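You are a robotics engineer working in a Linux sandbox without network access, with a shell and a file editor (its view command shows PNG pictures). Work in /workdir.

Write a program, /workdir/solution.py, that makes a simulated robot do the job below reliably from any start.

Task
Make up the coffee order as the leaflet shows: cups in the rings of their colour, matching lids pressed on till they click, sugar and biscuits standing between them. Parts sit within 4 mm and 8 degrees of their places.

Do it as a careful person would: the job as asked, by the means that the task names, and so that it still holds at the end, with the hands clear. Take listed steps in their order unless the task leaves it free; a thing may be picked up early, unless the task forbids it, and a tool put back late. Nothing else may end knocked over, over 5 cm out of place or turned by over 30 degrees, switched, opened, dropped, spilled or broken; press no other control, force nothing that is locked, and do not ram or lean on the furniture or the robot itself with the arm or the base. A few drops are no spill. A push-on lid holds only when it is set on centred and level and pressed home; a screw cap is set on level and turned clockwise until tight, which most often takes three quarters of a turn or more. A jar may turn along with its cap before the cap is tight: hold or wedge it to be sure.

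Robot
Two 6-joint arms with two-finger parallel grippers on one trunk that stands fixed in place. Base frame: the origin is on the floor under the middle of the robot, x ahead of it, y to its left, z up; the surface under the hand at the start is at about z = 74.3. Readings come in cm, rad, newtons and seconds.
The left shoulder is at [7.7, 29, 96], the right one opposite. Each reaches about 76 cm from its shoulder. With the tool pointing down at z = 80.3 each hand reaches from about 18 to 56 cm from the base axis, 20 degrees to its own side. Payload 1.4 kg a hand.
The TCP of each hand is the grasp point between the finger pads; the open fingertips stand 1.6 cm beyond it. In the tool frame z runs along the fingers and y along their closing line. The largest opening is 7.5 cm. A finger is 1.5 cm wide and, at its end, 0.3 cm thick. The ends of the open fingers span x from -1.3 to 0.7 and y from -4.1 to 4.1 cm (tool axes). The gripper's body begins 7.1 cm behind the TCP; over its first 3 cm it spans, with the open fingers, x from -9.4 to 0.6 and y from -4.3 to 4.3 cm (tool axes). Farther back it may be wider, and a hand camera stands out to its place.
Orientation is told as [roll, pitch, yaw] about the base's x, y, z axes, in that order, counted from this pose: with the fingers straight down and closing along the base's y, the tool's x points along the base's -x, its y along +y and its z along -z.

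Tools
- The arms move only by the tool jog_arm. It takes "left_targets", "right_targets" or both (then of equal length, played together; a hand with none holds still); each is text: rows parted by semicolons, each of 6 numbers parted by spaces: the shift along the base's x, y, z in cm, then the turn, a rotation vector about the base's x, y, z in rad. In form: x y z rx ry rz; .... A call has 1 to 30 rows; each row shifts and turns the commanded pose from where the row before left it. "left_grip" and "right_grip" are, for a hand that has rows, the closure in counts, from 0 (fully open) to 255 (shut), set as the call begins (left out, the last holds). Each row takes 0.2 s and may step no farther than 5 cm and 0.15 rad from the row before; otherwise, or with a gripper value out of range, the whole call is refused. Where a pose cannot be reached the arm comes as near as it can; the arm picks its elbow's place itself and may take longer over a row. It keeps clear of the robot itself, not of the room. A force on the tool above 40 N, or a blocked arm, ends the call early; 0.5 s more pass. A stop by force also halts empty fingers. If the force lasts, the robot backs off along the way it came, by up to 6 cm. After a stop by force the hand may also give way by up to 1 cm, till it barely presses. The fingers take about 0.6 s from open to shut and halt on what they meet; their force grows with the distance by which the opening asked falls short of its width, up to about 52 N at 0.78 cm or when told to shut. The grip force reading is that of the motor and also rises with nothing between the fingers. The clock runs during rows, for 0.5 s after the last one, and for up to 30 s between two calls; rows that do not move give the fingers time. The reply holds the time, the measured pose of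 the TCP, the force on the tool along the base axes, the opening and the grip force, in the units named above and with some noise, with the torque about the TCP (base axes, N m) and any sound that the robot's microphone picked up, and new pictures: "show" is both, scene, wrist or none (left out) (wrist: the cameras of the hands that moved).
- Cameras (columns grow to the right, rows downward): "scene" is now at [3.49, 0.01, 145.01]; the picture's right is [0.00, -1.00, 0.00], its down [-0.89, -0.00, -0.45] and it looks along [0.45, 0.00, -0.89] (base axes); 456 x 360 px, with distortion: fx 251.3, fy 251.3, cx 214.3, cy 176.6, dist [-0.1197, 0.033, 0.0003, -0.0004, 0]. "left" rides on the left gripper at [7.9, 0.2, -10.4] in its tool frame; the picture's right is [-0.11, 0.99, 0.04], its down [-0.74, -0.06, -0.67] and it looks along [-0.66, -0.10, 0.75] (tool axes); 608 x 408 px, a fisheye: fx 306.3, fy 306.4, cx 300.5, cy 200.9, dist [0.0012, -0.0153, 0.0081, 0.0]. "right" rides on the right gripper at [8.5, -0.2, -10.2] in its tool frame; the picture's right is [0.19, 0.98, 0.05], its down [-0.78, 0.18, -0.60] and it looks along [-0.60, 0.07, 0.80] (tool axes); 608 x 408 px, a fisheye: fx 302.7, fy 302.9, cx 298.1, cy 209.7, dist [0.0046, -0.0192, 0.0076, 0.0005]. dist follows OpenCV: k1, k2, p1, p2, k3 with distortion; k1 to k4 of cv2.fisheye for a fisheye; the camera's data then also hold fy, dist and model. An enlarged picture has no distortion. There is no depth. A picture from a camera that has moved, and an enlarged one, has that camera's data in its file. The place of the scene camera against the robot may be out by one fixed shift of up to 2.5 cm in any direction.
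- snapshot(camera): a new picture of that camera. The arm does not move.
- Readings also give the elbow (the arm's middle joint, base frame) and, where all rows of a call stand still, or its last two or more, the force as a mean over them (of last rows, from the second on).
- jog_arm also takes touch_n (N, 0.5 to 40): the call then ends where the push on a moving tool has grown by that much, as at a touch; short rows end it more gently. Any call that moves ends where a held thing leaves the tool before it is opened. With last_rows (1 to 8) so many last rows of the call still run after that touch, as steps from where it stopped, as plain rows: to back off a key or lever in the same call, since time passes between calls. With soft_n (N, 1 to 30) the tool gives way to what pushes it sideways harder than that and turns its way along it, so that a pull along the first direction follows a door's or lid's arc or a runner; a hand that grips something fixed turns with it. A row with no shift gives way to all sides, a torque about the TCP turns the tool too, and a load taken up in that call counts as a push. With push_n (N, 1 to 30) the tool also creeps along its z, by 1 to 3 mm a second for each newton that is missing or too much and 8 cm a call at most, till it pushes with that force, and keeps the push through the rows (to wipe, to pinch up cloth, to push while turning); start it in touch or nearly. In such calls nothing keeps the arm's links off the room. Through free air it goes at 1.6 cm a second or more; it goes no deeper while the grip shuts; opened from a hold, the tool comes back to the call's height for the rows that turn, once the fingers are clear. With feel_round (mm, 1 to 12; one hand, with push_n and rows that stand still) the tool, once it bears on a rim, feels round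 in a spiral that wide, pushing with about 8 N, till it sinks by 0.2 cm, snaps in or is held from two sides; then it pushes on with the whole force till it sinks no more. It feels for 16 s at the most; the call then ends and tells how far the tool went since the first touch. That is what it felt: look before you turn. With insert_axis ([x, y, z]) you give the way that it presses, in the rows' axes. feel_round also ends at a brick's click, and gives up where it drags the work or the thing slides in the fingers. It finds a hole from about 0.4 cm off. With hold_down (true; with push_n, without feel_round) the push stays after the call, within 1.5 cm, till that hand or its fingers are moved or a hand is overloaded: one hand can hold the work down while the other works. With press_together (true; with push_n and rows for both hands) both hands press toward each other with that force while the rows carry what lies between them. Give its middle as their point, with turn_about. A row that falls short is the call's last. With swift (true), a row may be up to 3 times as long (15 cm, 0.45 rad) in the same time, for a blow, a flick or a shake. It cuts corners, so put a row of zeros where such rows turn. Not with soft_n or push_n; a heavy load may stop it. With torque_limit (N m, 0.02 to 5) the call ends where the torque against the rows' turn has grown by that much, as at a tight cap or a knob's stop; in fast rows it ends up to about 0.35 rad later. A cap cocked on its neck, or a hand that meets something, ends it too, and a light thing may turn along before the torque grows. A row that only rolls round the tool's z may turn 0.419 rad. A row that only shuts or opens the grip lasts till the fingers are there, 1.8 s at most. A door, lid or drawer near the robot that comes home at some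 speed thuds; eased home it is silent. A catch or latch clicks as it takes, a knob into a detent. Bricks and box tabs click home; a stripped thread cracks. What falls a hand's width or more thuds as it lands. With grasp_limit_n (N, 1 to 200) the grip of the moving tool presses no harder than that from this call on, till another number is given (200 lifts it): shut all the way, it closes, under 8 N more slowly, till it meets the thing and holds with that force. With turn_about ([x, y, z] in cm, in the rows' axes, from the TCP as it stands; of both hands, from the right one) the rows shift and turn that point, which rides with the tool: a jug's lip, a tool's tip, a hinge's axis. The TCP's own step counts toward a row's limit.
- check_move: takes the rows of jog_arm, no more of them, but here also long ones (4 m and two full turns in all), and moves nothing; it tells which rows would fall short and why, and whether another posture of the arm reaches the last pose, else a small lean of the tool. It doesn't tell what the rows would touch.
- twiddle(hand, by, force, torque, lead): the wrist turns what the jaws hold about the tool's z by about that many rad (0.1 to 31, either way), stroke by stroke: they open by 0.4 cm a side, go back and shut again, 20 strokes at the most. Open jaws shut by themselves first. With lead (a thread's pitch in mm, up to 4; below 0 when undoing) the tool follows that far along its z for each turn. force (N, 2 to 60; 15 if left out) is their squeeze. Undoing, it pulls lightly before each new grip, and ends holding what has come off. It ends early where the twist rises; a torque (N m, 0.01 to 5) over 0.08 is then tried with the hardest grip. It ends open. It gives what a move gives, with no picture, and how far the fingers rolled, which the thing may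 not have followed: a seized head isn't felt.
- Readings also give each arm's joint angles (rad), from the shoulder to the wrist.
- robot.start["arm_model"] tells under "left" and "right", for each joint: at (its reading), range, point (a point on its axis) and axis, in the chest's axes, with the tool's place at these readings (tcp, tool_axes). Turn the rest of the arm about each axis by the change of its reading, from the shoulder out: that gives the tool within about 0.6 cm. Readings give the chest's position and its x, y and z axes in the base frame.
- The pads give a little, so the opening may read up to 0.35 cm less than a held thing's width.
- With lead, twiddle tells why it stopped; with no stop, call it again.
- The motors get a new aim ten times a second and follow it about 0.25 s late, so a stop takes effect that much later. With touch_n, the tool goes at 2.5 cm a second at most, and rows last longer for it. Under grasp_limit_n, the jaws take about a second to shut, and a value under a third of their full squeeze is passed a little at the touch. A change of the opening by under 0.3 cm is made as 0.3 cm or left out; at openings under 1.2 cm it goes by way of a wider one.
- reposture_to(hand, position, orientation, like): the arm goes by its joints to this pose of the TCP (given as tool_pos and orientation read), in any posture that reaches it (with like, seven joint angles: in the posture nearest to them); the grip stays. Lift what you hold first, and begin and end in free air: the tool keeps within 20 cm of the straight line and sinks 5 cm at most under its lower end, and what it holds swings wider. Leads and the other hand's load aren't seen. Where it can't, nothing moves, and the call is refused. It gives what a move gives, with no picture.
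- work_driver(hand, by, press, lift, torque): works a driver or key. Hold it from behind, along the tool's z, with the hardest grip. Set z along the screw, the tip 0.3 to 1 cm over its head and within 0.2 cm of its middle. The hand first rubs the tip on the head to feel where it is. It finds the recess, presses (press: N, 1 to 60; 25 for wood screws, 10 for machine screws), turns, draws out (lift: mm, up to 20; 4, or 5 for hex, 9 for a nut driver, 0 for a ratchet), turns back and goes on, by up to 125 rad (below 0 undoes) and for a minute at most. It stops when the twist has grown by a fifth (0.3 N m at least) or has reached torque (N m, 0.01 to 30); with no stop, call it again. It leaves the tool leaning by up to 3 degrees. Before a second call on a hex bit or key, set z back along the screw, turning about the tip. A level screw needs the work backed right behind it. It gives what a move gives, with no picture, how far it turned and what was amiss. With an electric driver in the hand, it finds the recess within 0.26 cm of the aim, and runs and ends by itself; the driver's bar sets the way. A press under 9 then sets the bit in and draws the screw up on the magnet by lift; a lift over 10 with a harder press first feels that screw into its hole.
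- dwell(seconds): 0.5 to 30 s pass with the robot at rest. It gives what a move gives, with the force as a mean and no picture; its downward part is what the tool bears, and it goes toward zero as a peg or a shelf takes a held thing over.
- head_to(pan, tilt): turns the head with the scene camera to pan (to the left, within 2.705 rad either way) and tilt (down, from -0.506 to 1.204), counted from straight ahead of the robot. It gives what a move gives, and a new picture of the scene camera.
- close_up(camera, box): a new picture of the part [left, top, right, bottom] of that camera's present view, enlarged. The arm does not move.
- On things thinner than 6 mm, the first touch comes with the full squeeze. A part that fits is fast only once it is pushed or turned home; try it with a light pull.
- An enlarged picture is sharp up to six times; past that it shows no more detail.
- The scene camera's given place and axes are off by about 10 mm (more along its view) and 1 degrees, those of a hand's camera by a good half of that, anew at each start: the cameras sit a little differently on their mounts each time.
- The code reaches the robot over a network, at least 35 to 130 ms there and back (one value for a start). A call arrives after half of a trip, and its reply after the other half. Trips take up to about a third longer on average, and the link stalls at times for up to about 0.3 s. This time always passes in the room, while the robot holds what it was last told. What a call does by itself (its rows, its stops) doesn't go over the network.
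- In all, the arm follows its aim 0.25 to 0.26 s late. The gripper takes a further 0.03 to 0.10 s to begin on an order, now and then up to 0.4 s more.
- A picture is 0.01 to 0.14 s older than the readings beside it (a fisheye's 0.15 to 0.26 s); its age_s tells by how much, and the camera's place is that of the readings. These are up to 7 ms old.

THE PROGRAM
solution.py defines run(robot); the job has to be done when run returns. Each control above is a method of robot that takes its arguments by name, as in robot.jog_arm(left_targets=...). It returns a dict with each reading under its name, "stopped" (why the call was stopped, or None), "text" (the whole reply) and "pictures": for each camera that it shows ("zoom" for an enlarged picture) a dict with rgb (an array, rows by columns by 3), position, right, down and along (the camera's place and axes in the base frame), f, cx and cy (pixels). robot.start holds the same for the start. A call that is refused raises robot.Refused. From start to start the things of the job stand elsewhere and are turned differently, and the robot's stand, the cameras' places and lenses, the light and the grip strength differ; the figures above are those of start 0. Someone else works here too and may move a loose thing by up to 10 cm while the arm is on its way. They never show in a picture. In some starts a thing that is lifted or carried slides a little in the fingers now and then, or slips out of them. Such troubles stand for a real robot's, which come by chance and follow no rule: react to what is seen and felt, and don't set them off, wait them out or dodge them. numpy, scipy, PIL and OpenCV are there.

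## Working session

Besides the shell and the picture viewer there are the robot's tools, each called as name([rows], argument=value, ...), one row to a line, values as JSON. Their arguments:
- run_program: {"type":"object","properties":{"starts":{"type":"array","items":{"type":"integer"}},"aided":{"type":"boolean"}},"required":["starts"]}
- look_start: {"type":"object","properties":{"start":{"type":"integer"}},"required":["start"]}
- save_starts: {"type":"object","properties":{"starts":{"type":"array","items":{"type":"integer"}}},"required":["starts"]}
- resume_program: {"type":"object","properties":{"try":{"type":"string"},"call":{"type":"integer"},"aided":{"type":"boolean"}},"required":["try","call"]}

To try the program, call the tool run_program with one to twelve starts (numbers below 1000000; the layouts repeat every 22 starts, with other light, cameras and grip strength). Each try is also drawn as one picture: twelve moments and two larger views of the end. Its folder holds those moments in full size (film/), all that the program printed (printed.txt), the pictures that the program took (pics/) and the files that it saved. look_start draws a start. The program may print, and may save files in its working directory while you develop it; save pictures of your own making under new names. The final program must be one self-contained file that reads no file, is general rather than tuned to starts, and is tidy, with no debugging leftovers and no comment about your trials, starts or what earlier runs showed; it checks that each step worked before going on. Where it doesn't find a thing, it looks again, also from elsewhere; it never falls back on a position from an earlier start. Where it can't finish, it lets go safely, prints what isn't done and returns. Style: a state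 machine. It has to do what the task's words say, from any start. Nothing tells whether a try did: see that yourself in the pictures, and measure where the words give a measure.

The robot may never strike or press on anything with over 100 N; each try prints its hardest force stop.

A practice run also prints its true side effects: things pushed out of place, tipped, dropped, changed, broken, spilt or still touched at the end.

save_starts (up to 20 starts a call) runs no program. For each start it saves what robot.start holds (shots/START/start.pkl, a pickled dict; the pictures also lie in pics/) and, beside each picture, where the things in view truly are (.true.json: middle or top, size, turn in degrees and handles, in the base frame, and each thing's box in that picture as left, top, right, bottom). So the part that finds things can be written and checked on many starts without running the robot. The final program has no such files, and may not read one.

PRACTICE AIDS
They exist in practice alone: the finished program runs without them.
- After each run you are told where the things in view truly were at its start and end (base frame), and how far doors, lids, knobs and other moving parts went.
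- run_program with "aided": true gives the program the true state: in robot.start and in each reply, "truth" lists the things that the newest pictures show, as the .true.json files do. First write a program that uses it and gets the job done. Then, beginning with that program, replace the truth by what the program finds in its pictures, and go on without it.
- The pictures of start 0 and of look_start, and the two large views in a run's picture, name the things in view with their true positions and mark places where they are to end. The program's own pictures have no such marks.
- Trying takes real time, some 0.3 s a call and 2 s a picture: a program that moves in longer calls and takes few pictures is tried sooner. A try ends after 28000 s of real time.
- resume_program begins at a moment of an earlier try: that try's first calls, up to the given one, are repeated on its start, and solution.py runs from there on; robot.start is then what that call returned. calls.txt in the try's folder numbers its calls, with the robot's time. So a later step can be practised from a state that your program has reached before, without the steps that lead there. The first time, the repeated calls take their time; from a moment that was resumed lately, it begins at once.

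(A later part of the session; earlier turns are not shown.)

```bash
cd /workdir; cat parts/1_base.py parts/4_plan.py parts/5_scene.py
```

```text
"""Make up the coffee order: cups, lids, sugar sticks and biscuits go into the carrier.

Every thing is found by fitting its outline to the edges in a picture. The arms and the
cameras are first calibrated against the pattern on the carrier; from then on all poses
are 4 x 4 matrices in that calibrated frame. Lengths are in cm and angles in rad.
"""
import itertools
from collections import Counter
from dataclasses import dataclass, replace
from enum import Enum, auto

import cv2
import numpy as np
from numpy.linalg import inv, norm
from scipy.optimize import least_squares
from scipy.spatial import ConvexHull
from scipy.spatial.transform import Rotation

DEG = np.pi / 180
UP = np.array([0.0, 0.0, 1.0])
FINGERS_DOWN = np.diag([-1.0, 1.0, -1.0])


# ---------------------------------------------------------------- poses

def frame(rotation=np.eye(3), position=(0, 0, 0)):
    pose = np.eye(4)
    pose[:3, :3], pose[:3, 3] = rotation, position
    return pose


def turn(vector):
    return cv2.Rodrigues(np.array(vector, float))[0]


def upright(position, yaw=0.0):
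    return frame(turn(yaw * UP), position)


def nudged(pose, step):
    """The pose shifted by step[:3] and turned about its own origin by step[3:]."""
    return frame(turn(step[3:]) @ pose[:3, :3], pose[:3, 3] + step[:3])


def shifted(pose, shift):
    return frame(pose[:3, :3], pose[:3, 3] + shift)


def gap(goal, pose):
    """The step that takes pose to goal."""
    rotation = Rotation.from_matrix(goal[:3, :3] @ pose[:3, :3].T)
    return np.r_[goal[:3, 3] - pose[:3, 3], rotation.as_rotvec()]


def put(pose, points):
    return np.asarray(points, float) @ pose[:3, :3].T + pose[:3, 3]


def unit(vectors):
    return vectors / np.maximum(norm(vectors, axis=-1, keepdims=True), 1e-12)


def bearing(vector):
    return np.arctan2(vector[1], vector[0])


def yaw_of(pose):
    return bearing(pose[:, 0])


def tilt_of(pose):
    return np.arccos(np.clip(pose[2, 2], -1, 1))


def wrapped(angle, period=2 * np.pi):
    return (angle + period / 2) % period - period / 2


def tool_axes(heading, lean, roll=0.0):
    """The fingers point down, leaning toward the heading, and close across it."""
    return turn([0, 0, heading]) @ turn([0, -lean, 0]) @ turn([roll, 0, 0]) @ FINGERS_DOWN


def lattice(xs, ys, zs):
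    return np.array(list(itertools.product(xs, ys, zs)), float)


# ---------------------------------------------------------------- pictures

class View:
    """A picture with its lens and the pose of its camera."""

    def __init__(self, picture):
        self.rgb = cv2.GaussianBlur(np.asarray(picture["rgb"], np.float32), (0, 0), 0.7)
        self.size = np.array(self.rgb.shape[1::-1])
        axes = np.array([picture["right"], picture["down"], picture["along"]]).T
        self.told = self.pose = frame(Rotation.from_matrix(axes).as_matrix(), picture["position"])
        self.focal = np.array([picture["f"], picture.get("fy", picture["f"])])
        self.centre = np.array([picture["cx"], picture["cy"]])
        self.fisheye = picture.get("model") == "fisheye"
        self.dist = picture.get("dist", np.zeros(4))
        self.gradients = {}

    def project(self, points):
        local = (np.asarray(points, float) - self.pose[:3, 3]) @ self.pose[:3, :3]
        k = self.dist
        if self.fisheye:
            radius = norm(local[..., :2], axis=-1, keepdims=True) + 1e-9
            angle = np.arctan2(radius, local[..., 2:])
            flat = local[..., :2] / radius * angle * np.polyval([*k[3::-1], 1], angle ** 2)
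        else:
            flat = local[..., :2] / np.maximum(local[..., 2:], 0.1)
            if k[0]:
                flat = flat * np.polyval([k[1], k[0], 1], (flat ** 2).sum(axis=-1, keepdims=True))
        return flat * self.focal + self.centre

    def shows(self, pixels, border=3):
        return np.all((pixels > border) & (pixels < self.size - 1 - border), axis=-1)

    def pixels_per_cm(self, point):
        return self.focal[0] / norm(point - self.pose[:3, 3], axis=-1)

    def sample(self, pixels, image=None):
        """Values of the picture, or of an image like it, at a 2-D array of pixels."""
        image = self.rgb if image is None else image
        return cv2.remap(image, pixels.astype(np.float32), None, cv2.INTER_LINEAR,
                         borderMode=cv2.BORDER_REPLICATE)

    def gradient(self, blur):
        """Colour steps across columns and across rows, spread over so many pixels."""
        blur = max(1, round(blur))
        if blur not in self.gradients:
            soft = cv2.GaussianBlur(self.rgb, (0, 0), blur)
            self.gradients[blur] = [np.gradient(soft, axis=axis) * 2.5 * blur for axis in (1, 0)]
        return self.gradients[blur]

    def box_round(self, points):
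        pixels = self.project(points)
        low = np.clip(pixels.min(axis=0), 0, self.size - 40)
        high = np.clip(pixels.max(axis=0), low + 40, self.size)
        return [float(value) for value in (*low, *high)]


# ---------------------------------------------------------------- planning

@dataclass(frozen=True)
class Handling:
    """How a kind of part is taken and put in; lengths are at scale 1."""
    height: float   # of the fingertips over the part's foot
    width: float    # of the part between them
    play: float     # how much wider they open
    squeeze: float  # N
    sway: float     # degrees by which the part may tilt in the grip
    aim: float      # how nearly it has to be over its seat before it is lowered
    depth: float    # how far it sinks into its seat


WELL_DEPTH = CARRIER_TOP - CARRIER_FLOOR
# In the order of the leaflet's steps.
HANDLING = {
    "cup": Handling(4.1, 6.03, 2.0, 12, 0.5, 0.2, WELL_DEPTH),
    "lid": Handling(LID_SHOULDER + 0.1, 2 * DOME_RADIUS, 0.95, 12, 0.5, 0.1, 0.45),
    "stick": Handling(5.0, 2 * STICK_RADIUS, 1.5, 1, 4, 0.08, WELL_DEPTH),
    "biscuit": Handling(4.1, 2 * BISCUIT_HALF[0], 1.5, 8, 2, 0.1, WELL_DEPTH),
}
SLIM = ("stick", "biscuit")
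TRAVEL_HEIGHT = 9.4
LEANS = np.array([20, 15, 25, 10, 30, 34, 38, 42, 46, 50, 54]) * DEG
HAND_POINTS = np.vstack([HAND_CAMERA + 1.2 * lattice((-1, 0, 1), (-1, 0, 1), (-1, 0, 1)),
                         lattice((1, 3, 5, 7), (-1, 1), (-11,)),
                         lattice((-9.4, -4.4, 0.6), (-6.5, -3, 0, 3, 6.5), (-6.5,))])


@dataclass(eq=False)
class Seat:
    """Where a part belongs, and the part once it is there; both in the carrier's axes."""
    name: str
    at: np.ndarray
    under: "Seat" = None
    part: Thing = None
    tried: bool = False

    @property
    def kind(self):
        return self.name.split()[-1]

    def is_ready(self):
        return not self.part and (not self.under or self.under.part)

    def pose(self, carrier):
        """Where the part's foot has to go. A lid goes where its cup really stands."""
        place = self.at * carrier.scale
        if self.under and self.under.part:
            place = np.r_[self.under.part.world(CUP_HEIGHT * UP)[:2], place[2]]
        return carrier.pose @ frame(position=place)


def seats_of_the_order():
    seats = []
    for side in (1, -1):
        for end, colour in ((1, "white"), (-1, "black")):
            cup = Seat(f"{colour} cup", np.array([end * RING_AT[0], side * RING_AT[1], CARRIER_FLOOR]))
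            seats += [cup, Seat(f"{colour} lid", cup.at + (CUP_HEIGHT - HANDLING["lid"].depth) * UP, cup)]
        seats.append(Seat("sugar stick", np.array([0, side * HOLE_AT, CARRIER_FLOOR])))
        seats.append(Seat("biscuit", np.array([0, side * SLOT_AT, CARRIER_FLOOR])))
    return seats


@dataclass
class Plan:
    """An arm takes the part with the tool at grasp and leaves it at goal with the tool at release.

    A plan works if its merit is above 0. With no seat, the goal is a spot on the table.
    """
    merit: float = -np.inf
    arm: Arm = None
    part: Thing = None
    goal: np.ndarray = None
    grasp: np.ndarray = None
    release: np.ndarray = None
    seat: Seat = None


def best_of(plans):
    return max(plans, key=lambda plan: plan.merit, default=Plan())


def opening_for(part):
    handling = HANDLING[part.kind]
    return min(OPENING, handling.width * part.scale + handling.play)


def tool_on(part, foot, heading, lean):
    """The tool's pose on the part when that stands at foot."""
    axes = tool_axes(heading, lean)
    on_axis = axes @ ((0.25, 0, FINGERTIP) if part.kind == "lid" else (-0.1, 0, 0.4))
    lowest = axes @ (0.6, 0, FINGERTIP)
    return frame(axes, foot + HANDLING[part.kind].height * part.scale * UP - np.r_[on_axis[:2], lowest[2]])


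def clearance(tool, opening, obstacles):
    """The least distance from the fingers, the palm and the hand camera to the obstacles."""
    fingers = [lattice(np.linspace(back, front, 4), np.array([1, -1]) * (opening / 2 + thickness), (z,))
               for z, back, front, thickness in FINGER]
    points = put(tool, np.vstack(fingers + [HAND_POINTS]))
    near = [thing for thing in obstacles
            if thing.distance(tool[:3, 3]) < 18 and thing.corners()[:, 2].max() > points[:, 2].min() - 0.8]
    return min([thing.distance(points).min() for thing in near], default=np.inf)


class Planner:
    """Chooses the arm and the stances of its hand among the things as they stand."""

    def __init__(self, arms, carrier, things):
        self.arms, self.carrier, self.things = arms, carrier, things

    def raised(self, tool, foot):
        """The tool's pose once it has lifted a part from foot to the height of travel."""
        return shifted(tool, (self.carrier.world(TRAVEL_HEIGHT * UP)[2] - foot[2]) * UP)

    def after(self, part, goal):
        things = [replace(part, pose=goal) if thing is part else thing for thing in self.things]
        return Planner(self.arms, self.carrier, things)

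    def stance(self, arm, part, pose, lean):
        """The merit and the tool's pose of the best heading for the part at this pose."""
        foot = pose[:3, 3]
        outward = bearing(foot - arm.shoulder)
        obstacles = [thing for thing in self.things
                     if thing is not part and norm((thing.position - foot)[:2]) > 1]
        if part.kind == "biscuit":
            swerves = wrapped(yaw_of(pose) + np.array([90, -90]) * DEG - outward)
        else:
            swerves = np.arange(-96, 97, 12) * DEG
        best = (-np.inf, None)
        for swerve in sorted(swerves, key=abs):
            merit = 2.0 - 0.5 * abs(swerve)
            tool = tool_on(part, foot, outward + swerve, lean)
            if merit > best[0]:
                merit = min(merit, arm.slack(self.raised(tool, foot)) - 0.4, arm.slack(tool) - 0.4)
            if merit > best[0]:
                merit = min(merit, 1.5 * (clearance(tool, opening_for(part), obstacles) - 0.3))
            if merit > best[0]:
                best = (merit, tool)
        return best

    def move(self, part, goal):
        """The best way to take the part to the goal."""
        best = Plan()
        for lean, arm in itertools.product(LEANS, self.arms):
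            merit = 2.0 - abs(lean - LEANS[0]) / (25 * DEG)
            tools = []
            for pose in (part.pose, goal):
                if merit > best.merit:
                    ease, tool = self.stance(arm, part, pose, lean)
                    merit, tools = min(merit, ease), tools + [tool]
            if merit > best.merit:
                best = Plan(merit, arm, part, goal, *tools)
        return best

    def free_spots(self, part):
        """Spots between the things on the table where the part has room to stand."""
        nearest = min(thing.position[0] for thing in self.things)
        spots = lattice(np.arange(np.clip(nearest, 30, 44), 50, 5), np.arange(-30, 31, 5),
                        (self.carrier.position[2],))
        for thing in self.things:
            if thing is not part:
                spots = spots[thing.distance(spots + UP) > 5.5]
        return spots

    def way_out(self, plan):
        """The plan changed so that the part is stood on the table."""
        lean = np.arccos(-plan.grasp[2, 2])
        plans = [replace(plan, merit=0, goal=plan.part.pose, release=plan.grasp, seat=None)]
        for spot in self.free_spots(plan.part):
            goal = upright(spot, bearing(spot - plan.arm.shoulder) + 90 * DEG)
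            merit, release = self.stance(plan.arm, plan.part, goal, lean)
            plans.append(replace(plan, merit=merit, goal=goal, release=release, seat=None))
        return best_of(plans)

    def relay(self, part, goal):
        """The best move to a free spot from which the part can go on to the goal."""
        plans = []
        for spot in self.free_spots(part):
            first = self.move(part, upright(spot))
            if first.merit > best_of(plans).merit:
                onward = self.after(part, first.goal).move(replace(part, pose=first.goal), goal)
                plans.append(replace(first, merit=min(first.merit, onward.merit)))
        return best_of(plans)

    def first_move(self, parts, seats):
        """The move of one of these like parts that also leaves a good move for the other."""
        plans = []
        for part, seat in itertools.product(parts, seats):
            goal = seat.pose(self.carrier)
            if any(other is not part and norm(other.position - goal[:3, 3]) < 2 for other in parts):
                continue
            plan = replace(self.move(part, goal), seat=seat)
            later = [self.after(part, plan.goal).move(other, place.pose(self.carrier)).merit
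                     for other, place in itertools.product(parts, seats)
                     if plan.merit > 0 and other is not part and place is not seat]
            worth = [min(plan.merit, 1.0)] + [np.clip(merit, -1.0, 1.0) for merit in later]
            plans.append((plan.merit > 0, min(worth) + 0.1 * (plan.merit + sum(worth[1:])), plan))
        plan = max(plans, key=lambda entry: entry[:2])[2]
        if plan.merit < 0.3 and plan.seat.kind in ("cup", "lid"):
            plan = best_of([plan, self.relay(plan.part, plan.goal)])
        return plan


# ---------------------------------------------------------------- what is where

CARRIER_BOX = lattice((-15, 15), (-15, 15), (0, 8))
NEARBY = 0.3 * lattice(range(-2, 3), range(-2, 3), (0,))
YAWS = [turn(yaw * DEG * UP) for yaw in range(0, 180, 10)]
GOOD_MATCH, FAIR_MATCH = 0.7, 0.45


class Scene:
    """The carrier with its seats, and the loose things round it."""

    def __init__(self, carrier):
        self.carrier = carrier
        self.table = carrier.position[2]
        self.seats = seats_of_the_order()
        self.loose = []
        self.mistaken = []

    def seated(self, carrier):
        return [seat.part.moved(carrier.pose) for seat in self.seats if seat.part]

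    def things(self):
        return [self.carrier] + self.seated(self.carrier) + self.loose

    def named(self, name):
        return [thing for thing in self.loose if thing.name == name]

    def missing(self, name):
        empty = sum(seat.name == name and not seat.part for seat in self.seats)
        return (2 if name == "caddy" else empty) - len(self.named(name))

    def see_carrier(self, camera, doubt, screens=()):
        """The carrier as the camera sees it; it is sought farther off if it has been moved."""
        view = camera.look(self.carrier.position + CARRIER_BOX)
        near = seek(view, self.carrier, 1.5, doubt, [*screens, *self.seated(self.carrier)])
        if near.match > GOOD_MATCH:
            return near
        view = camera.look(self.carrier.position + 1.7 * CARRIER_BOX)
        far = seek(view, self.carrier, 12, doubt, [*screens, *self.seated(self.carrier)],
                   angles=np.arange(-48, 49, 4) * DEG)
        far = fit(view, far, doubt, [*screens, *self.seated(far)], window=0.9)
        return far if far.match > near.match + 0.1 else near

    def move_carrier(self, found):
        if found.match > FAIR_MATCH:
            pose = upright((*found.position[:2], self.table), yaw_of(found.pose))
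            self.carrier = replace(self.carrier, pose=pose)

    def free_spots(self, farthest):
        spots = lattice(np.arange(18, farthest, 0.5), np.arange(-56, 56, 0.5), (self.table,))
        for thing in self.things():
            near = norm(spots - thing.position, axis=1) < 18
            near[near] = thing.distance(spots[near] + 0.3 * UP) < 1.5
            spots = spots[~near]
        return spots

    def gather(self, views, name, spots, turns, least):
        """Add the clearest things of this name at the spots, as many as are missing."""
        sample, screens, found = Thing(name, np.eye(4), self.carrier.scale), self.things(), []
        for view in views if self.missing(name) else ():
            for score, thing in scan(view, sample, spots, turns, screens, self.missing(name) + 3):
                score *= 0.5 ** sum(other.name == name and norm(other.position - thing.position) < 2
                                    for other in self.mistaken)
                if score > least and (thing.kind not in ("cup", "lid")
                                      or looks_right(view, thing, screens)):
                    found.append((score, thing))
        for _, thing in sorted(found, key=lambda entry: -entry[0]):
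            if self.missing(name) and all(norm(other.position - thing.position) > (3 if thing.kind in SLIM else 5)
                                          for other in self.loose if other.kind == thing.kind):
                self.loose.append(thing)

    def take_stock(self, views, farthest):
        """Find the caddies, the cups and lids on the table, and what stands in the caddies."""
        self.gather(views, "caddy", self.free_spots(72)[::3], YAWS, 0.25)
        for name in ("black cup", "black lid", "white cup", "white lid"):
            self.gather(views, name, self.free_spots(farthest), [np.eye(3)], 0.35)
        caddies = self.named("caddy")
        pockets = np.vstack([(x, 0, CADDY_FLOOR) + NEARBY for x in (POCKET_AT, -POCKET_AT)])
        for name in ("biscuit", "sugar stick") if caddies else ():
            self.gather(views, name, np.vstack([caddy.world(pockets) for caddy in caddies]),
                        [caddy.pose[:3, :3] for caddy in caddies], 0.25)
        for caddy, biscuit in itertools.product(caddies, self.named("biscuit")):
            if caddy.distance(biscuit.position) < 0:
                biscuit.pose = frame(caddy.pose[:3, :3], biscuit.position)
        for seat in self.seats:
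            if seat.tried and not seat.part:
                pose = seat.pose(self.carrier)
                self.gather(views, seat.name, put(pose, NEARBY), [pose[:3, :3]], 0.25)
```

```bash
cd /workdir; cat parts/2_shapes.py
```

```text
# ---------------------------------------------------------------- shapes

# A tint weighs red, green and blue so that the inside of an outline scores above its outside.
ANY = (0.0, 0.0, 0.0)
DARK = (-0.5, -0.3, -0.2)
LIGHT = (0.1, 0.3, 0.6)
YELLOW = (0.0, 0.7, -0.7)
RED = (0.7, -0.7, 0.0)
BROWN = (0.7, 0.0, -0.7)

# Sizes of the set at scale 1; the scale itself is measured.
CARRIER_HALF, CARRIER_TOP, CARRIER_FLOOR = (12.2, 9.0), 3.0, 0.4
RING_AT, RING_RADIUS, WELL_RADIUS = (7.8, 4.6), 3.5, 2.7
SLOT_AT, SLOT_HALF = 6.2, (1.625, 0.925)
HOLE_AT, HOLE_RADIUS = 2.1, 0.7
CADDY_HALF, CADDY_TOP, CADDY_FLOOR, POCKET_AT = (5.8, 2.2), 2.6, 0.6, 3.0
CUP_RADIUS, CUP_HEIGHT = 3.12, 6.14
LID_RADIUS, LID_SHOULDER, DOME_RADIUS, LID_HEIGHT = 3.33, 0.58, 2.66, 1.59
STICK_RADIUS, STICK_LENGTH = 0.615, 7.4
BISCUIT_HALF, BISCUIT_LENGTH, BISCUIT_BANDS = (1.5, 0.8), 7.2, ((0.11, 0.42), (6.69, 7.09))

OPENING = 7.5
FINGERTIP = 1.6


def circle(radius, z, count=48, centre=(0, 0)):
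    angles = np.arange(count) * 2 * np.pi / count
    return np.c_[centre[0] + radius * np.cos(angles), centre[1] + radius * np.sin(angles),
                 np.full(count, z)]


def rectangle(half, z, centre=(0, 0)):
    corners = np.array([(1, 1), (-1, 1), (-1, -1), (1, -1)]) * half + centre
    return np.c_[corners, np.full(4, z)]


def revolved(profile, count=48):
    return np.vstack([circle(radius, z, count) for radius, z in profile])


def edge_samples(start, end, spacing, face_a, face_b, inside, tint):
    """Rows of: point, direction, normals of the two faces that meet, inner point, tint."""
    count = max(1, round(norm(end - start) / spacing))
    return [(start + (end - start) * (i + 0.5) / count, unit(end - start), face_a, face_b,
             inside, tint) for i in range(count)]


class Solid:
    """A convex part of a thing. With no tint it only hides what lies behind it."""

    def __init__(self, corners, tint=None, spacing=0.4):
        self.corners = corners = np.asarray(corners, float)
        hull = ConvexHull(corners)
        self.planes = np.unique(hull.equations.round(5), axis=0)
        faces, rows = hull.equations[:, :3], []
        for a, neighbours in enumerate(hull.neighbors if tint else []):
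            for across, b in enumerate(neighbours):
                if a < b and faces[a] @ faces[b] < 0.99999:
                    start, end = corners[np.delete(hull.simplices[a], across)]
                    rows += edge_samples(start, end, spacing, faces[a], faces[b],
                                         corners.mean(axis=0), tint)
        self.edges = np.reshape(rows, (-1, 6, 3))

    def crossed(self, eye, points, margin, reach=1.0):
        """Whether the line from the eye to each point meets the solid grown by the margin."""
        room = margin - self.planes[:, :3] @ eye - self.planes[:, 3]
        rate = (points - eye) @ self.planes[:, :3].T + 1e-12
        enter = np.where(rate < 0, room / rate, 0).max(axis=1)
        leave = np.where(rate > 0, room / rate, reach).min(axis=1)
        return enter < np.minimum(leave, reach)

    def distance(self, points):
        return (points @ self.planes[:, :3].T + self.planes[:, 3]).max(axis=-1)


class Shape:
    """Solids, and marks: closed lines that run anticlockwise on a face, each with its tint."""

    def __init__(self, solids, marks=(), looseness=0.035):
        self.solids, self.looseness = solids, looseness
        self.corners = np.vstack([solid.corners for solid in solids])
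        rows = []
        for line, tint in marks:
            face = unit(np.cross(line[1] - line[0], line[2] - line[1]))
            for start, end in zip(line, np.roll(line, 1, axis=0)):
                rows += edge_samples(start, end, 0.4, face, np.zeros(3), line.mean(axis=0), tint)
        self.marks = np.reshape(rows, (-1, 6, 3))

    def outline(self, eye):
        """The edge samples that show from the eye: the silhouette and the marks."""
        shown = []
        for owner, edges in [(solid, solid.edges) for solid in self.solids] + [(None, self.marks)]:
            facing = np.einsum("nfk,nk->nf", edges[:, 2:4], eye - edges[:, 0]) > 0
            edges = edges[facing[:, 0] != facing[:, 1]]
            for solid in self.solids:
                if solid is not owner:
                    margin, reach = (-0.03, 1.0) if owner is None else (0.01, 2.0)
                    edges = edges[~solid.crossed(eye, edges[:, 0], margin, reach)]
            shown.append(edges)
        return np.vstack(shown)


def carrier_shape():
    marks = []
    for side in (1, -1):
        for end, tint in ((1, LIGHT), (-1, DARK)):
            centre = (end * RING_AT[0], side * RING_AT[1])
            marks.append((circle(RING_RADIUS, CARRIER_TOP, 48, centre), tint))
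        marks.append((rectangle(SLOT_HALF, CARRIER_TOP, (0, side * SLOT_AT)), DARK))
        marks.append((circle(HOLE_RADIUS, CARRIER_TOP, 24, (0, side * HOLE_AT)), DARK))
    block = np.vstack([rectangle(CARRIER_HALF, z) for z in (0, CARRIER_TOP)])
    return Shape([Solid(block, BROWN, 1.2)], marks)


def cup_shape():
    wall = revolved([(2.28, 0), (CUP_RADIUS - 0.1, CUP_HEIGHT - 0.22)])
    rim = revolved([(CUP_RADIUS - 0.08, CUP_HEIGHT - 0.22), (CUP_RADIUS, CUP_HEIGHT - 0.1),
                    (CUP_RADIUS, CUP_HEIGHT)])
    return Shape([Solid(wall, ANY), Solid(rim, ANY)])


def lid_shape(tint):
    skirt = revolved([(LID_RADIUS, 0), (LID_RADIUS - 0.05, LID_SHOULDER)])
    dome = revolved([(DOME_RADIUS + 0.15, LID_SHOULDER), (DOME_RADIUS - 0.12, LID_HEIGHT)])
    return Shape([Solid(skirt, tint), Solid(dome, tint)])


def stick_shape(round_up_to, looseness):
    """A sugar stick. Fingers flatten it for good, so a held one is round only at its foot."""
    profile = [(0.4, 0), (STICK_RADIUS, 0.32), (STICK_RADIUS, round_up_to - 0.32),
               (0.4, round_up_to)]
    solids = [Solid(revolved(profile, 20), YELLOW, 0.2)]
    if round_up_to < STICK_LENGTH:
        solids.append(Solid(revolved([(0.65, round_up_to - 0.4), (0.65, STICK_LENGTH)], 20)))
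    return Shape(solids, looseness=looseness)


def biscuit_shape():
    (x, y), bevel, foot = BISCUIT_HALF, 0.15, BISCUIT_BANDS[0][1]
    body = [rectangle(half, z) for half in ((x, y - bevel), (x - bevel, y))
            for z in (foot, BISCUIT_LENGTH - bevel)]
    body.append(rectangle((x - bevel, y - bevel), BISCUIT_LENGTH))
    seam = lattice((-x, x), (-y, y), (0, foot))
    bands = [np.array([(1.3, y, low), (-1.3, y, low), (-1.3, y, high), (1.3, y, high)])
             for low, high in BISCUIT_BANDS]
    return Shape([Solid(np.vstack(body), RED, 0.25), Solid(seam)],
                 [(band * (side, side, 1), LIGHT) for band in bands for side in (1, -1)])


# Cross-sections of a finger in tool axes: z, x from, x to, thickness.
FINGER = [(FINGERTIP, -0.57, 0.6, 0.285), (-1.0, -2.6, 0.72, 0.66), (-3.6, -5.4, 0.7, 1.7),
          (-5.6, -9.2, 0.6, 2.6)]


def finger_shape(side):
    def section(z, back, front, thickness):
        return lattice((back, front), (0, side * thickness), (z,))
    return Shape([Solid(np.vstack([section(*a), section(*b)])) for a, b in zip(FINGER, FINGER[1:])])


def fingertips_shape():
    """The ends of the two open fingers."""
    solids = []
    for side in (1, -1):
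        for i, solid in enumerate(finger_shape(side).solids):
            corners = solid.corners + (0, side * OPENING / 2, 0)
            solids.append(Solid(corners, None if i else DARK, 0.07))
    return Shape(solids)


SHAPES = {
    "carrier": carrier_shape(),
    "black cup": cup_shape(), "white cup": cup_shape(),
    "black lid": lid_shape(DARK), "white lid": lid_shape(ANY),
    "sugar stick": stick_shape(STICK_LENGTH, 0.2), "held stick": stick_shape(3.8, 0.05),
    "biscuit": biscuit_shape(),
    "caddy": Shape([Solid(np.vstack([rectangle(CADDY_HALF, z) for z in (0, CADDY_TOP)]), BROWN)]),
    "left finger": finger_shape(1), "right finger": finger_shape(-1),
    "palm": Shape([Solid(lattice((-9.4, 0.6), (-6.5, 6.5), (-8.5, -5.6)))]),
    "fingertips": fingertips_shape(),
}


@dataclass(eq=False)
class Thing:
    """A shape at a pose; the origin is the middle of its foot. A fit adds how well it matched."""
    name: str
    pose: np.ndarray
    scale: float = 1.0
    match: float = 0.0
    seen: int = 0
    doubt: np.ndarray = None

    @property
    def kind(self):
        return self.name.split()[-1]

    @property
    def position(self):
        return self.pose[:3, 3]

    def world(self, points):
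        return put(self.pose, np.multiply(points, self.scale))

    def local(self, points):
        return (points - self.position) @ self.pose[:3, :3] / self.scale

    def corners(self):
        return self.world(SHAPES[self.name].corners)

    def moved(self, motion):
        return replace(self, pose=motion @ self.pose)

    def distance(self, points):
        local = self.local(points)
        return self.scale * np.min([s.distance(local) for s in SHAPES[self.name].solids], axis=0)

    def hides(self, eye, points):
        eye, points = self.local(eye), self.local(points)
        return np.any([s.crossed(eye, points, 0.12) for s in SHAPES[self.name].solids], axis=0)


# ---------------------------------------------------------------- fitting outlines

PRINT_SPACING = 0.03


def doubts(across, height, tilt=0.0, yaw=0.0):
    """The covariance of a pose that is uncertain by so many cm and degrees."""
    spread = [across, across, height, tilt * DEG, tilt * DEG, yaw * DEG]
    return np.diag(np.maximum(spread, 1e-5) ** 2)


def outline(view, thing, screens=()):
    """Points of the thing's outline that no screen hides, their pixels, normals and tints."""
    eye = view.pose[:3, 3]
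    edges = SHAPES[thing.name].outline(thing.local(eye))
    edges = edges[view.shows(view.project(thing.world(edges[:, 0])))]
    for screen in screens:
        edges = edges[~screen.hides(eye, thing.world(edges[:, 0]))]
    points = thing.world(edges[:, 0])
    pixels = view.project(points)
    along = unit(view.project(thing.world(edges[:, 0] + 0.01 * edges[:, 1])) - pixels)
    inward = view.project(thing.world(0.99 * edges[:, 0] + 0.01 * edges[:, 4])) - pixels
    normals = along[:, ::-1] * (1, -1)
    normals *= np.where((normals * inward).sum(axis=1) > 0, -1, 1)[:, None]
    return points, pixels, normals, edges[:, 5]


def edge_strength(steps, tints):
    """How well outward colour steps (points x places x rgb) suit the tint of each point."""
    tinted = -np.einsum("npk,nk->np", steps, tints)
    return np.where(tints.any(axis=1)[:, None], tinted, 0.6 * norm(steps, axis=2))


def sweep(view, thing, shifts, blur, screens=()):
    """For each shift of the thing, the share of its outline that lies within blur of an edge."""
    points, _, normals, tints = outline(view, thing, screens)
    if len(points) < 10:
        return np.zeros(len(shifts))
    stride = 1 + len(points) // 80
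    points, normals, tints = points[::stride], normals[::stride], tints[::stride]
    pixels = view.project(points[:, None] + shifts)
    across, down = view.gradient(blur * view.pixels_per_cm(thing.position))
    steps = (view.sample(pixels, across) * normals[:, None, :1]
             + view.sample(pixels, down) * normals[:, None, 1:])
    return (np.tanh(edge_strength(steps, tints) / 20) * view.shows(pixels)).mean(axis=0)


def nearest_edges(view, pixels, normals, tints, window):
    """Offsets along the normals to the best edges within the window, and which are real."""
    offsets = np.arange(-np.ceil(window) - 1.5, np.ceil(window) + 1.6, 0.5)
    colours = view.sample(pixels[:, None] + normals[:, None] * offsets[:, None])
    strength = edge_strength(colours[:, 4:] - colours[:, :-4], tints)
    before, here, after = strength[:, :-2], strength[:, 1:-1], strength[:, 2:]
    peaks = np.where((here >= before) & (here > after) & (here > 3), here, 0)
    offsets = offsets[3:-3]
    best = (np.sqrt(peaks) * np.exp(-0.5 * (offsets / window) ** 2)).argmax(axis=1)
    at = np.arange(len(pixels)), best
    bend = np.minimum(before[at] - 2 * here[at] + after[at], -1e-6)
    return offsets[best] + np.clip(0.25 * (before[at] - after[at]) / bend, -0.5, 0.5), peaks[at] > 0


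def pulls(view, thing, screens, window):
    """A row for each point of the outline: how a step of the thing moves it, how far off its edge
    lies, how far that was sought and whether it is real. The unit is what counts as a hit."""
    points, pixels, normals, tints = outline(view, thing, screens)
    if not len(points):
        return np.zeros((0, 9))
    per_cm = view.pixels_per_cm(thing.position)
    close = np.hypot(0.9, SHAPES[thing.name].looseness * per_cm)
    reach = np.full(len(points), max(window * per_cm, 2 * close))
    offsets, real = nearest_edges(view, pixels, normals, tints, reach[0])
    slopes = (view.project(points[:, None] + 0.01 * np.eye(3)) - pixels[:, None]) / 0.01
    pull = np.einsum("nak,nk->na", slopes, normals)
    return np.c_[np.c_[pull, np.cross(points - thing.position, pull), offsets, reach] / close, real]


def fit(views, thing, doubt, screens=(), window=0.4):
    """The thing moved onto the edges of one or more views, as far as the doubt about it allows."""
    prior, firmness = thing.pose, inv(doubt)
    for share in (1, 0.7, 0.5, 0.35, 0.25, 0.2):
        rows = np.vstack([pulls(view, thing, screens, share * window) for view in np.ravel(views)])
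        if len(rows) < 12:
            return replace(thing, match=0.0, seen=0)
        jacobian, (offsets, reach, real) = rows[:, :6], rows[:, 6:].T
        step, back = np.zeros(6), gap(prior, thing.pose)
        for spread in (reach, reach / 2, reach / 4, reach / 5):
            weights = real / (1 + ((offsets - jacobian @ step) / spread) ** 2)
            doubt = inv(jacobian.T @ (jacobian * weights[:, None]) + firmness)
            step = doubt @ (jacobian.T @ (weights * offsets) + firmness @ back)
        hits = real * (abs(offsets - jacobian @ step) < 1)
        thing = replace(thing, pose=nudged(thing.pose, step), match=hits.mean(), seen=hits.sum(),
                        doubt=doubt)
    return thing


def seek(views, thing, radius, doubt, screens=(), axes=np.eye(3), depths=(0,), angles=(0,)):
    """The best fit within the radius along two axes, at depths along and angles about the third."""
    spacing = max(0.12, radius / 16)
    span = np.arange(-radius, radius + spacing / 2, spacing)
    shifts = lattice(span, span, depths) @ axes.T
    starts = []
    for angle in angles:
        turned = replace(thing, pose=nudged(thing.pose, np.r_[0, 0, 0, angle * axes[:, 2]]))
        scores = sum(sweep(view, turned, shifts, 0.7 * spacing, screens)
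                     for view in np.ravel(views))
        for _ in range(2):
            best = scores.argmax()
            starts.append((scores[best], shifted(turned.pose, shifts[best])))
            scores[norm(shifts - shifts[best], axis=1) < 3 * spacing] = -1
    starts.sort(key=lambda start: -start[0])
    fits = [fit(views, replace(thing, pose=pose), doubt, screens) for _, pose in starts[:3]]
    return max(fits, key=lambda found: found.match * np.sqrt(found.seen))


def scan(view, thing, spots, turns, screens, count):
    """The best fits of the thing at the spots, in one of the turns, with their clearness."""
    spots = spots[view.shows(view.project(spots))]
    if not len(spots):
        return []
    tiles = (spots[:, :2] // 14) @ (1, 100)
    scores = np.zeros((len(turns), len(spots)))
    for (i, rotation), tile in itertools.product(enumerate(turns), np.unique(tiles)):
        near = spots[tiles == tile]
        sample = replace(thing, pose=frame(rotation, near.mean(axis=0)))
        scores[i, tiles == tile] = sweep(view, sample, near - sample.position, 0.35)
    found = []
    for _ in range(count):
        i, best = np.unravel_index(scores.argmax(), scores.shape)
        scores[:, norm(spots - spots[best], axis=1) < 3] = -1
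        candidate = seek(view, replace(thing, pose=frame(turns[i], spots[best])), 0.8,
                         doubts(1, 0.05, 0, 15 * (len(turns) > 1)), screens)
        if candidate.seen > 12:
            found.append((clearness(view, candidate, screens), candidate))
    return found


def clearness(view, thing, screens=()):
    """How sharply the outline stands out, from 0 to 1; each third of it has to show."""
    points, pixels, normals, tints = outline(view, thing, screens)
    inside, outside = view.sample(np.array([pixels - 1.5 * normals, pixels + 1.5 * normals]))
    strength = np.tanh(edge_strength((outside - inside)[:, None], tints)[:, 0] / 15)
    thirds = [max(part.mean(), 0) for part in np.array_split(strength[points[:, 2].argsort()], 3)]
    share = len(points) / len(SHAPES[thing.name].outline(thing.local(view.pose[:3, 3])))
    return thing.match * np.sqrt(min(thirds) * np.mean(thirds) * share)


def looks_right(view, thing, screens=()):
    """Whether a cup or lid is as dark as its name says, and its top as plain as it should be."""
    points, pixels, normals, _ = outline(view, thing, screens)
    steps = normals * view.pixels_per_cm(thing.position)
    inside, outside = view.sample(np.array([pixels - 0.3 * steps, pixels + 1.2 * steps])).mean(2)
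    shade = np.median(inside[points[:, 2] <= np.quantile(points[:, 2], 0.25)]) / np.median(outside)
    top, black = (CUP_HEIGHT - 0.5, 0.3) if thing.kind == "cup" else (LID_HEIGHT, 0.6)
    disc = thing.world(revolved([(0.6, top), (1.2, top), (1.8, top)], 12))
    for screen in screens:
        disc = disc[~screen.hides(view.pose[:3, 3], disc)]
    if len(disc) < 6 or (shade < black) != ("black" in thing.name):
        return False
    return np.ptp(np.quantile(view.sample(view.project(disc)[None]).mean(2), (0.1, 0.9))) < 50


def print_of(view, stick, screens):
    """The side of the stick that faces the camera, unrolled, as steps of brightness along it."""
    eye, heights = view.pose[:3, 3], np.arange(1.1, 3.8, PRINT_SPACING)
    angles = bearing(stick.local(eye)) + np.arange(-60, 61, 4) * DEG
    z, angle, radius = lattice(heights, angles, (STICK_RADIUS,)).T
    points = stick.world(np.c_[radius * np.cos(angle), radius * np.sin(angle), z])
    red = view.sample(view.project(points)[None])[0, :, 0]
    red[np.any([screen.hides(eye, points) for screen in screens], axis=0)] = np.nan
    return np.nan_to_num(np.gradient(np.log(red + 20).reshape(len(heights), -1), axis=0))


def print_lag(before, after):
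    """By how much the print has moved up the stick between two sets of unrolled pictures."""
    below, above = round(0.2 / PRINT_SPACING), round(0.8 / PRINT_SPACING)
    scores = sum(cv2.matchTemplate(new, old[below:-above, 3:-3], cv2.TM_CCORR).max(axis=1)
                 for old, new in zip(before, after))
    return (scores.argmax() - below) * PRINT_SPACING


def shade_and_warmth(rgb):
    rgb = rgb.astype(np.float32) + 12
    warmth = (rgb[..., 0] - rgb[..., 2]) / (rgb[..., 0] + rgb[..., 2])
    return np.dstack([np.sqrt(rgb.mean(axis=2) / 255), 1.2 * warmth])


def carrier_pattern(yaw, scale, cell):
    """How the empty carrier looks from above, with rows along x and columns along y."""
    span = np.arange(-16, 16.01, cell) / scale
    u, v = np.meshgrid(span, span, indexing="ij")
    x, y = u * np.cos(yaw) + v * np.sin(yaw), abs(v * np.cos(yaw) - u * np.sin(yaw))
    from_ring = np.hypot(abs(x) - RING_AT[0], y - RING_AT[1])
    rgb = np.full(x.shape + (3,), 150)
    rgb[(abs(x) < CARRIER_HALF[0]) & (y < CARRIER_HALF[1])] = (200, 165, 105)
    rgb[(from_ring < RING_RADIUS) & (x > 0)] = 245
    rgb[(from_ring < RING_RADIUS) & (x < 0)] = 60
    rgb[from_ring < WELL_RADIUS] = (70, 50, 25)
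    rgb[np.hypot(x, y - HOLE_AT) < HOLE_RADIUS] = (20, 12, 5)
    rgb[(abs(x) < SLOT_HALF[0]) & (abs(y - SLOT_AT) < SLOT_HALF[1])] = (20, 12, 5)
    return shade_and_warmth(rgb)


def find_carrier(view, guess, radius, yaws, screens=()):
    """The carrier within the radius of the guess, turned from it by about one of the yaws."""
    cell = 0.4
    top, eye = guess.world(CARRIER_TOP * UP), view.pose[:3, 3]
    span = np.arange(-radius - 16, radius + 16.01, cell)
    pixels = view.project(top + lattice(span, span, (0,)).reshape(len(span), -1, 3))
    plan = shade_and_warmth(view.sample(pixels))
    plan[~view.shows(pixels)] = plan.mean(axis=(0, 1))
    starts = []
    for yaw, zoom in itertools.product(yaw_of(guess.pose) + yaws, (0.88, 0.94, 1, 1.06, 1.13)):
        pattern = carrier_pattern(yaw, zoom * guess.scale, cell)
        _, score, _, (column, row) = cv2.minMaxLoc(cv2.matchTemplate(plan, pattern, cv2.TM_CCOEFF_NORMED))
        middle = eye + (top + (row * cell - radius, column * cell - radius, 0) - eye) / zoom
        starts.append((score, upright(middle - guess.scale * CARRIER_TOP * UP, yaw)))
    starts.sort(key=lambda start: -start[0])
    fits = []
    for _, pose in starts[:4]:
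        rough = fit(view, replace(guess, pose=pose), doubts(2, 2, 4, 4), screens, window=0.9)
        fits.append(fit(view, rough, doubts(2, 2, 4, 4), screens))
    return max(fits, key=lambda found: found.seen)
```

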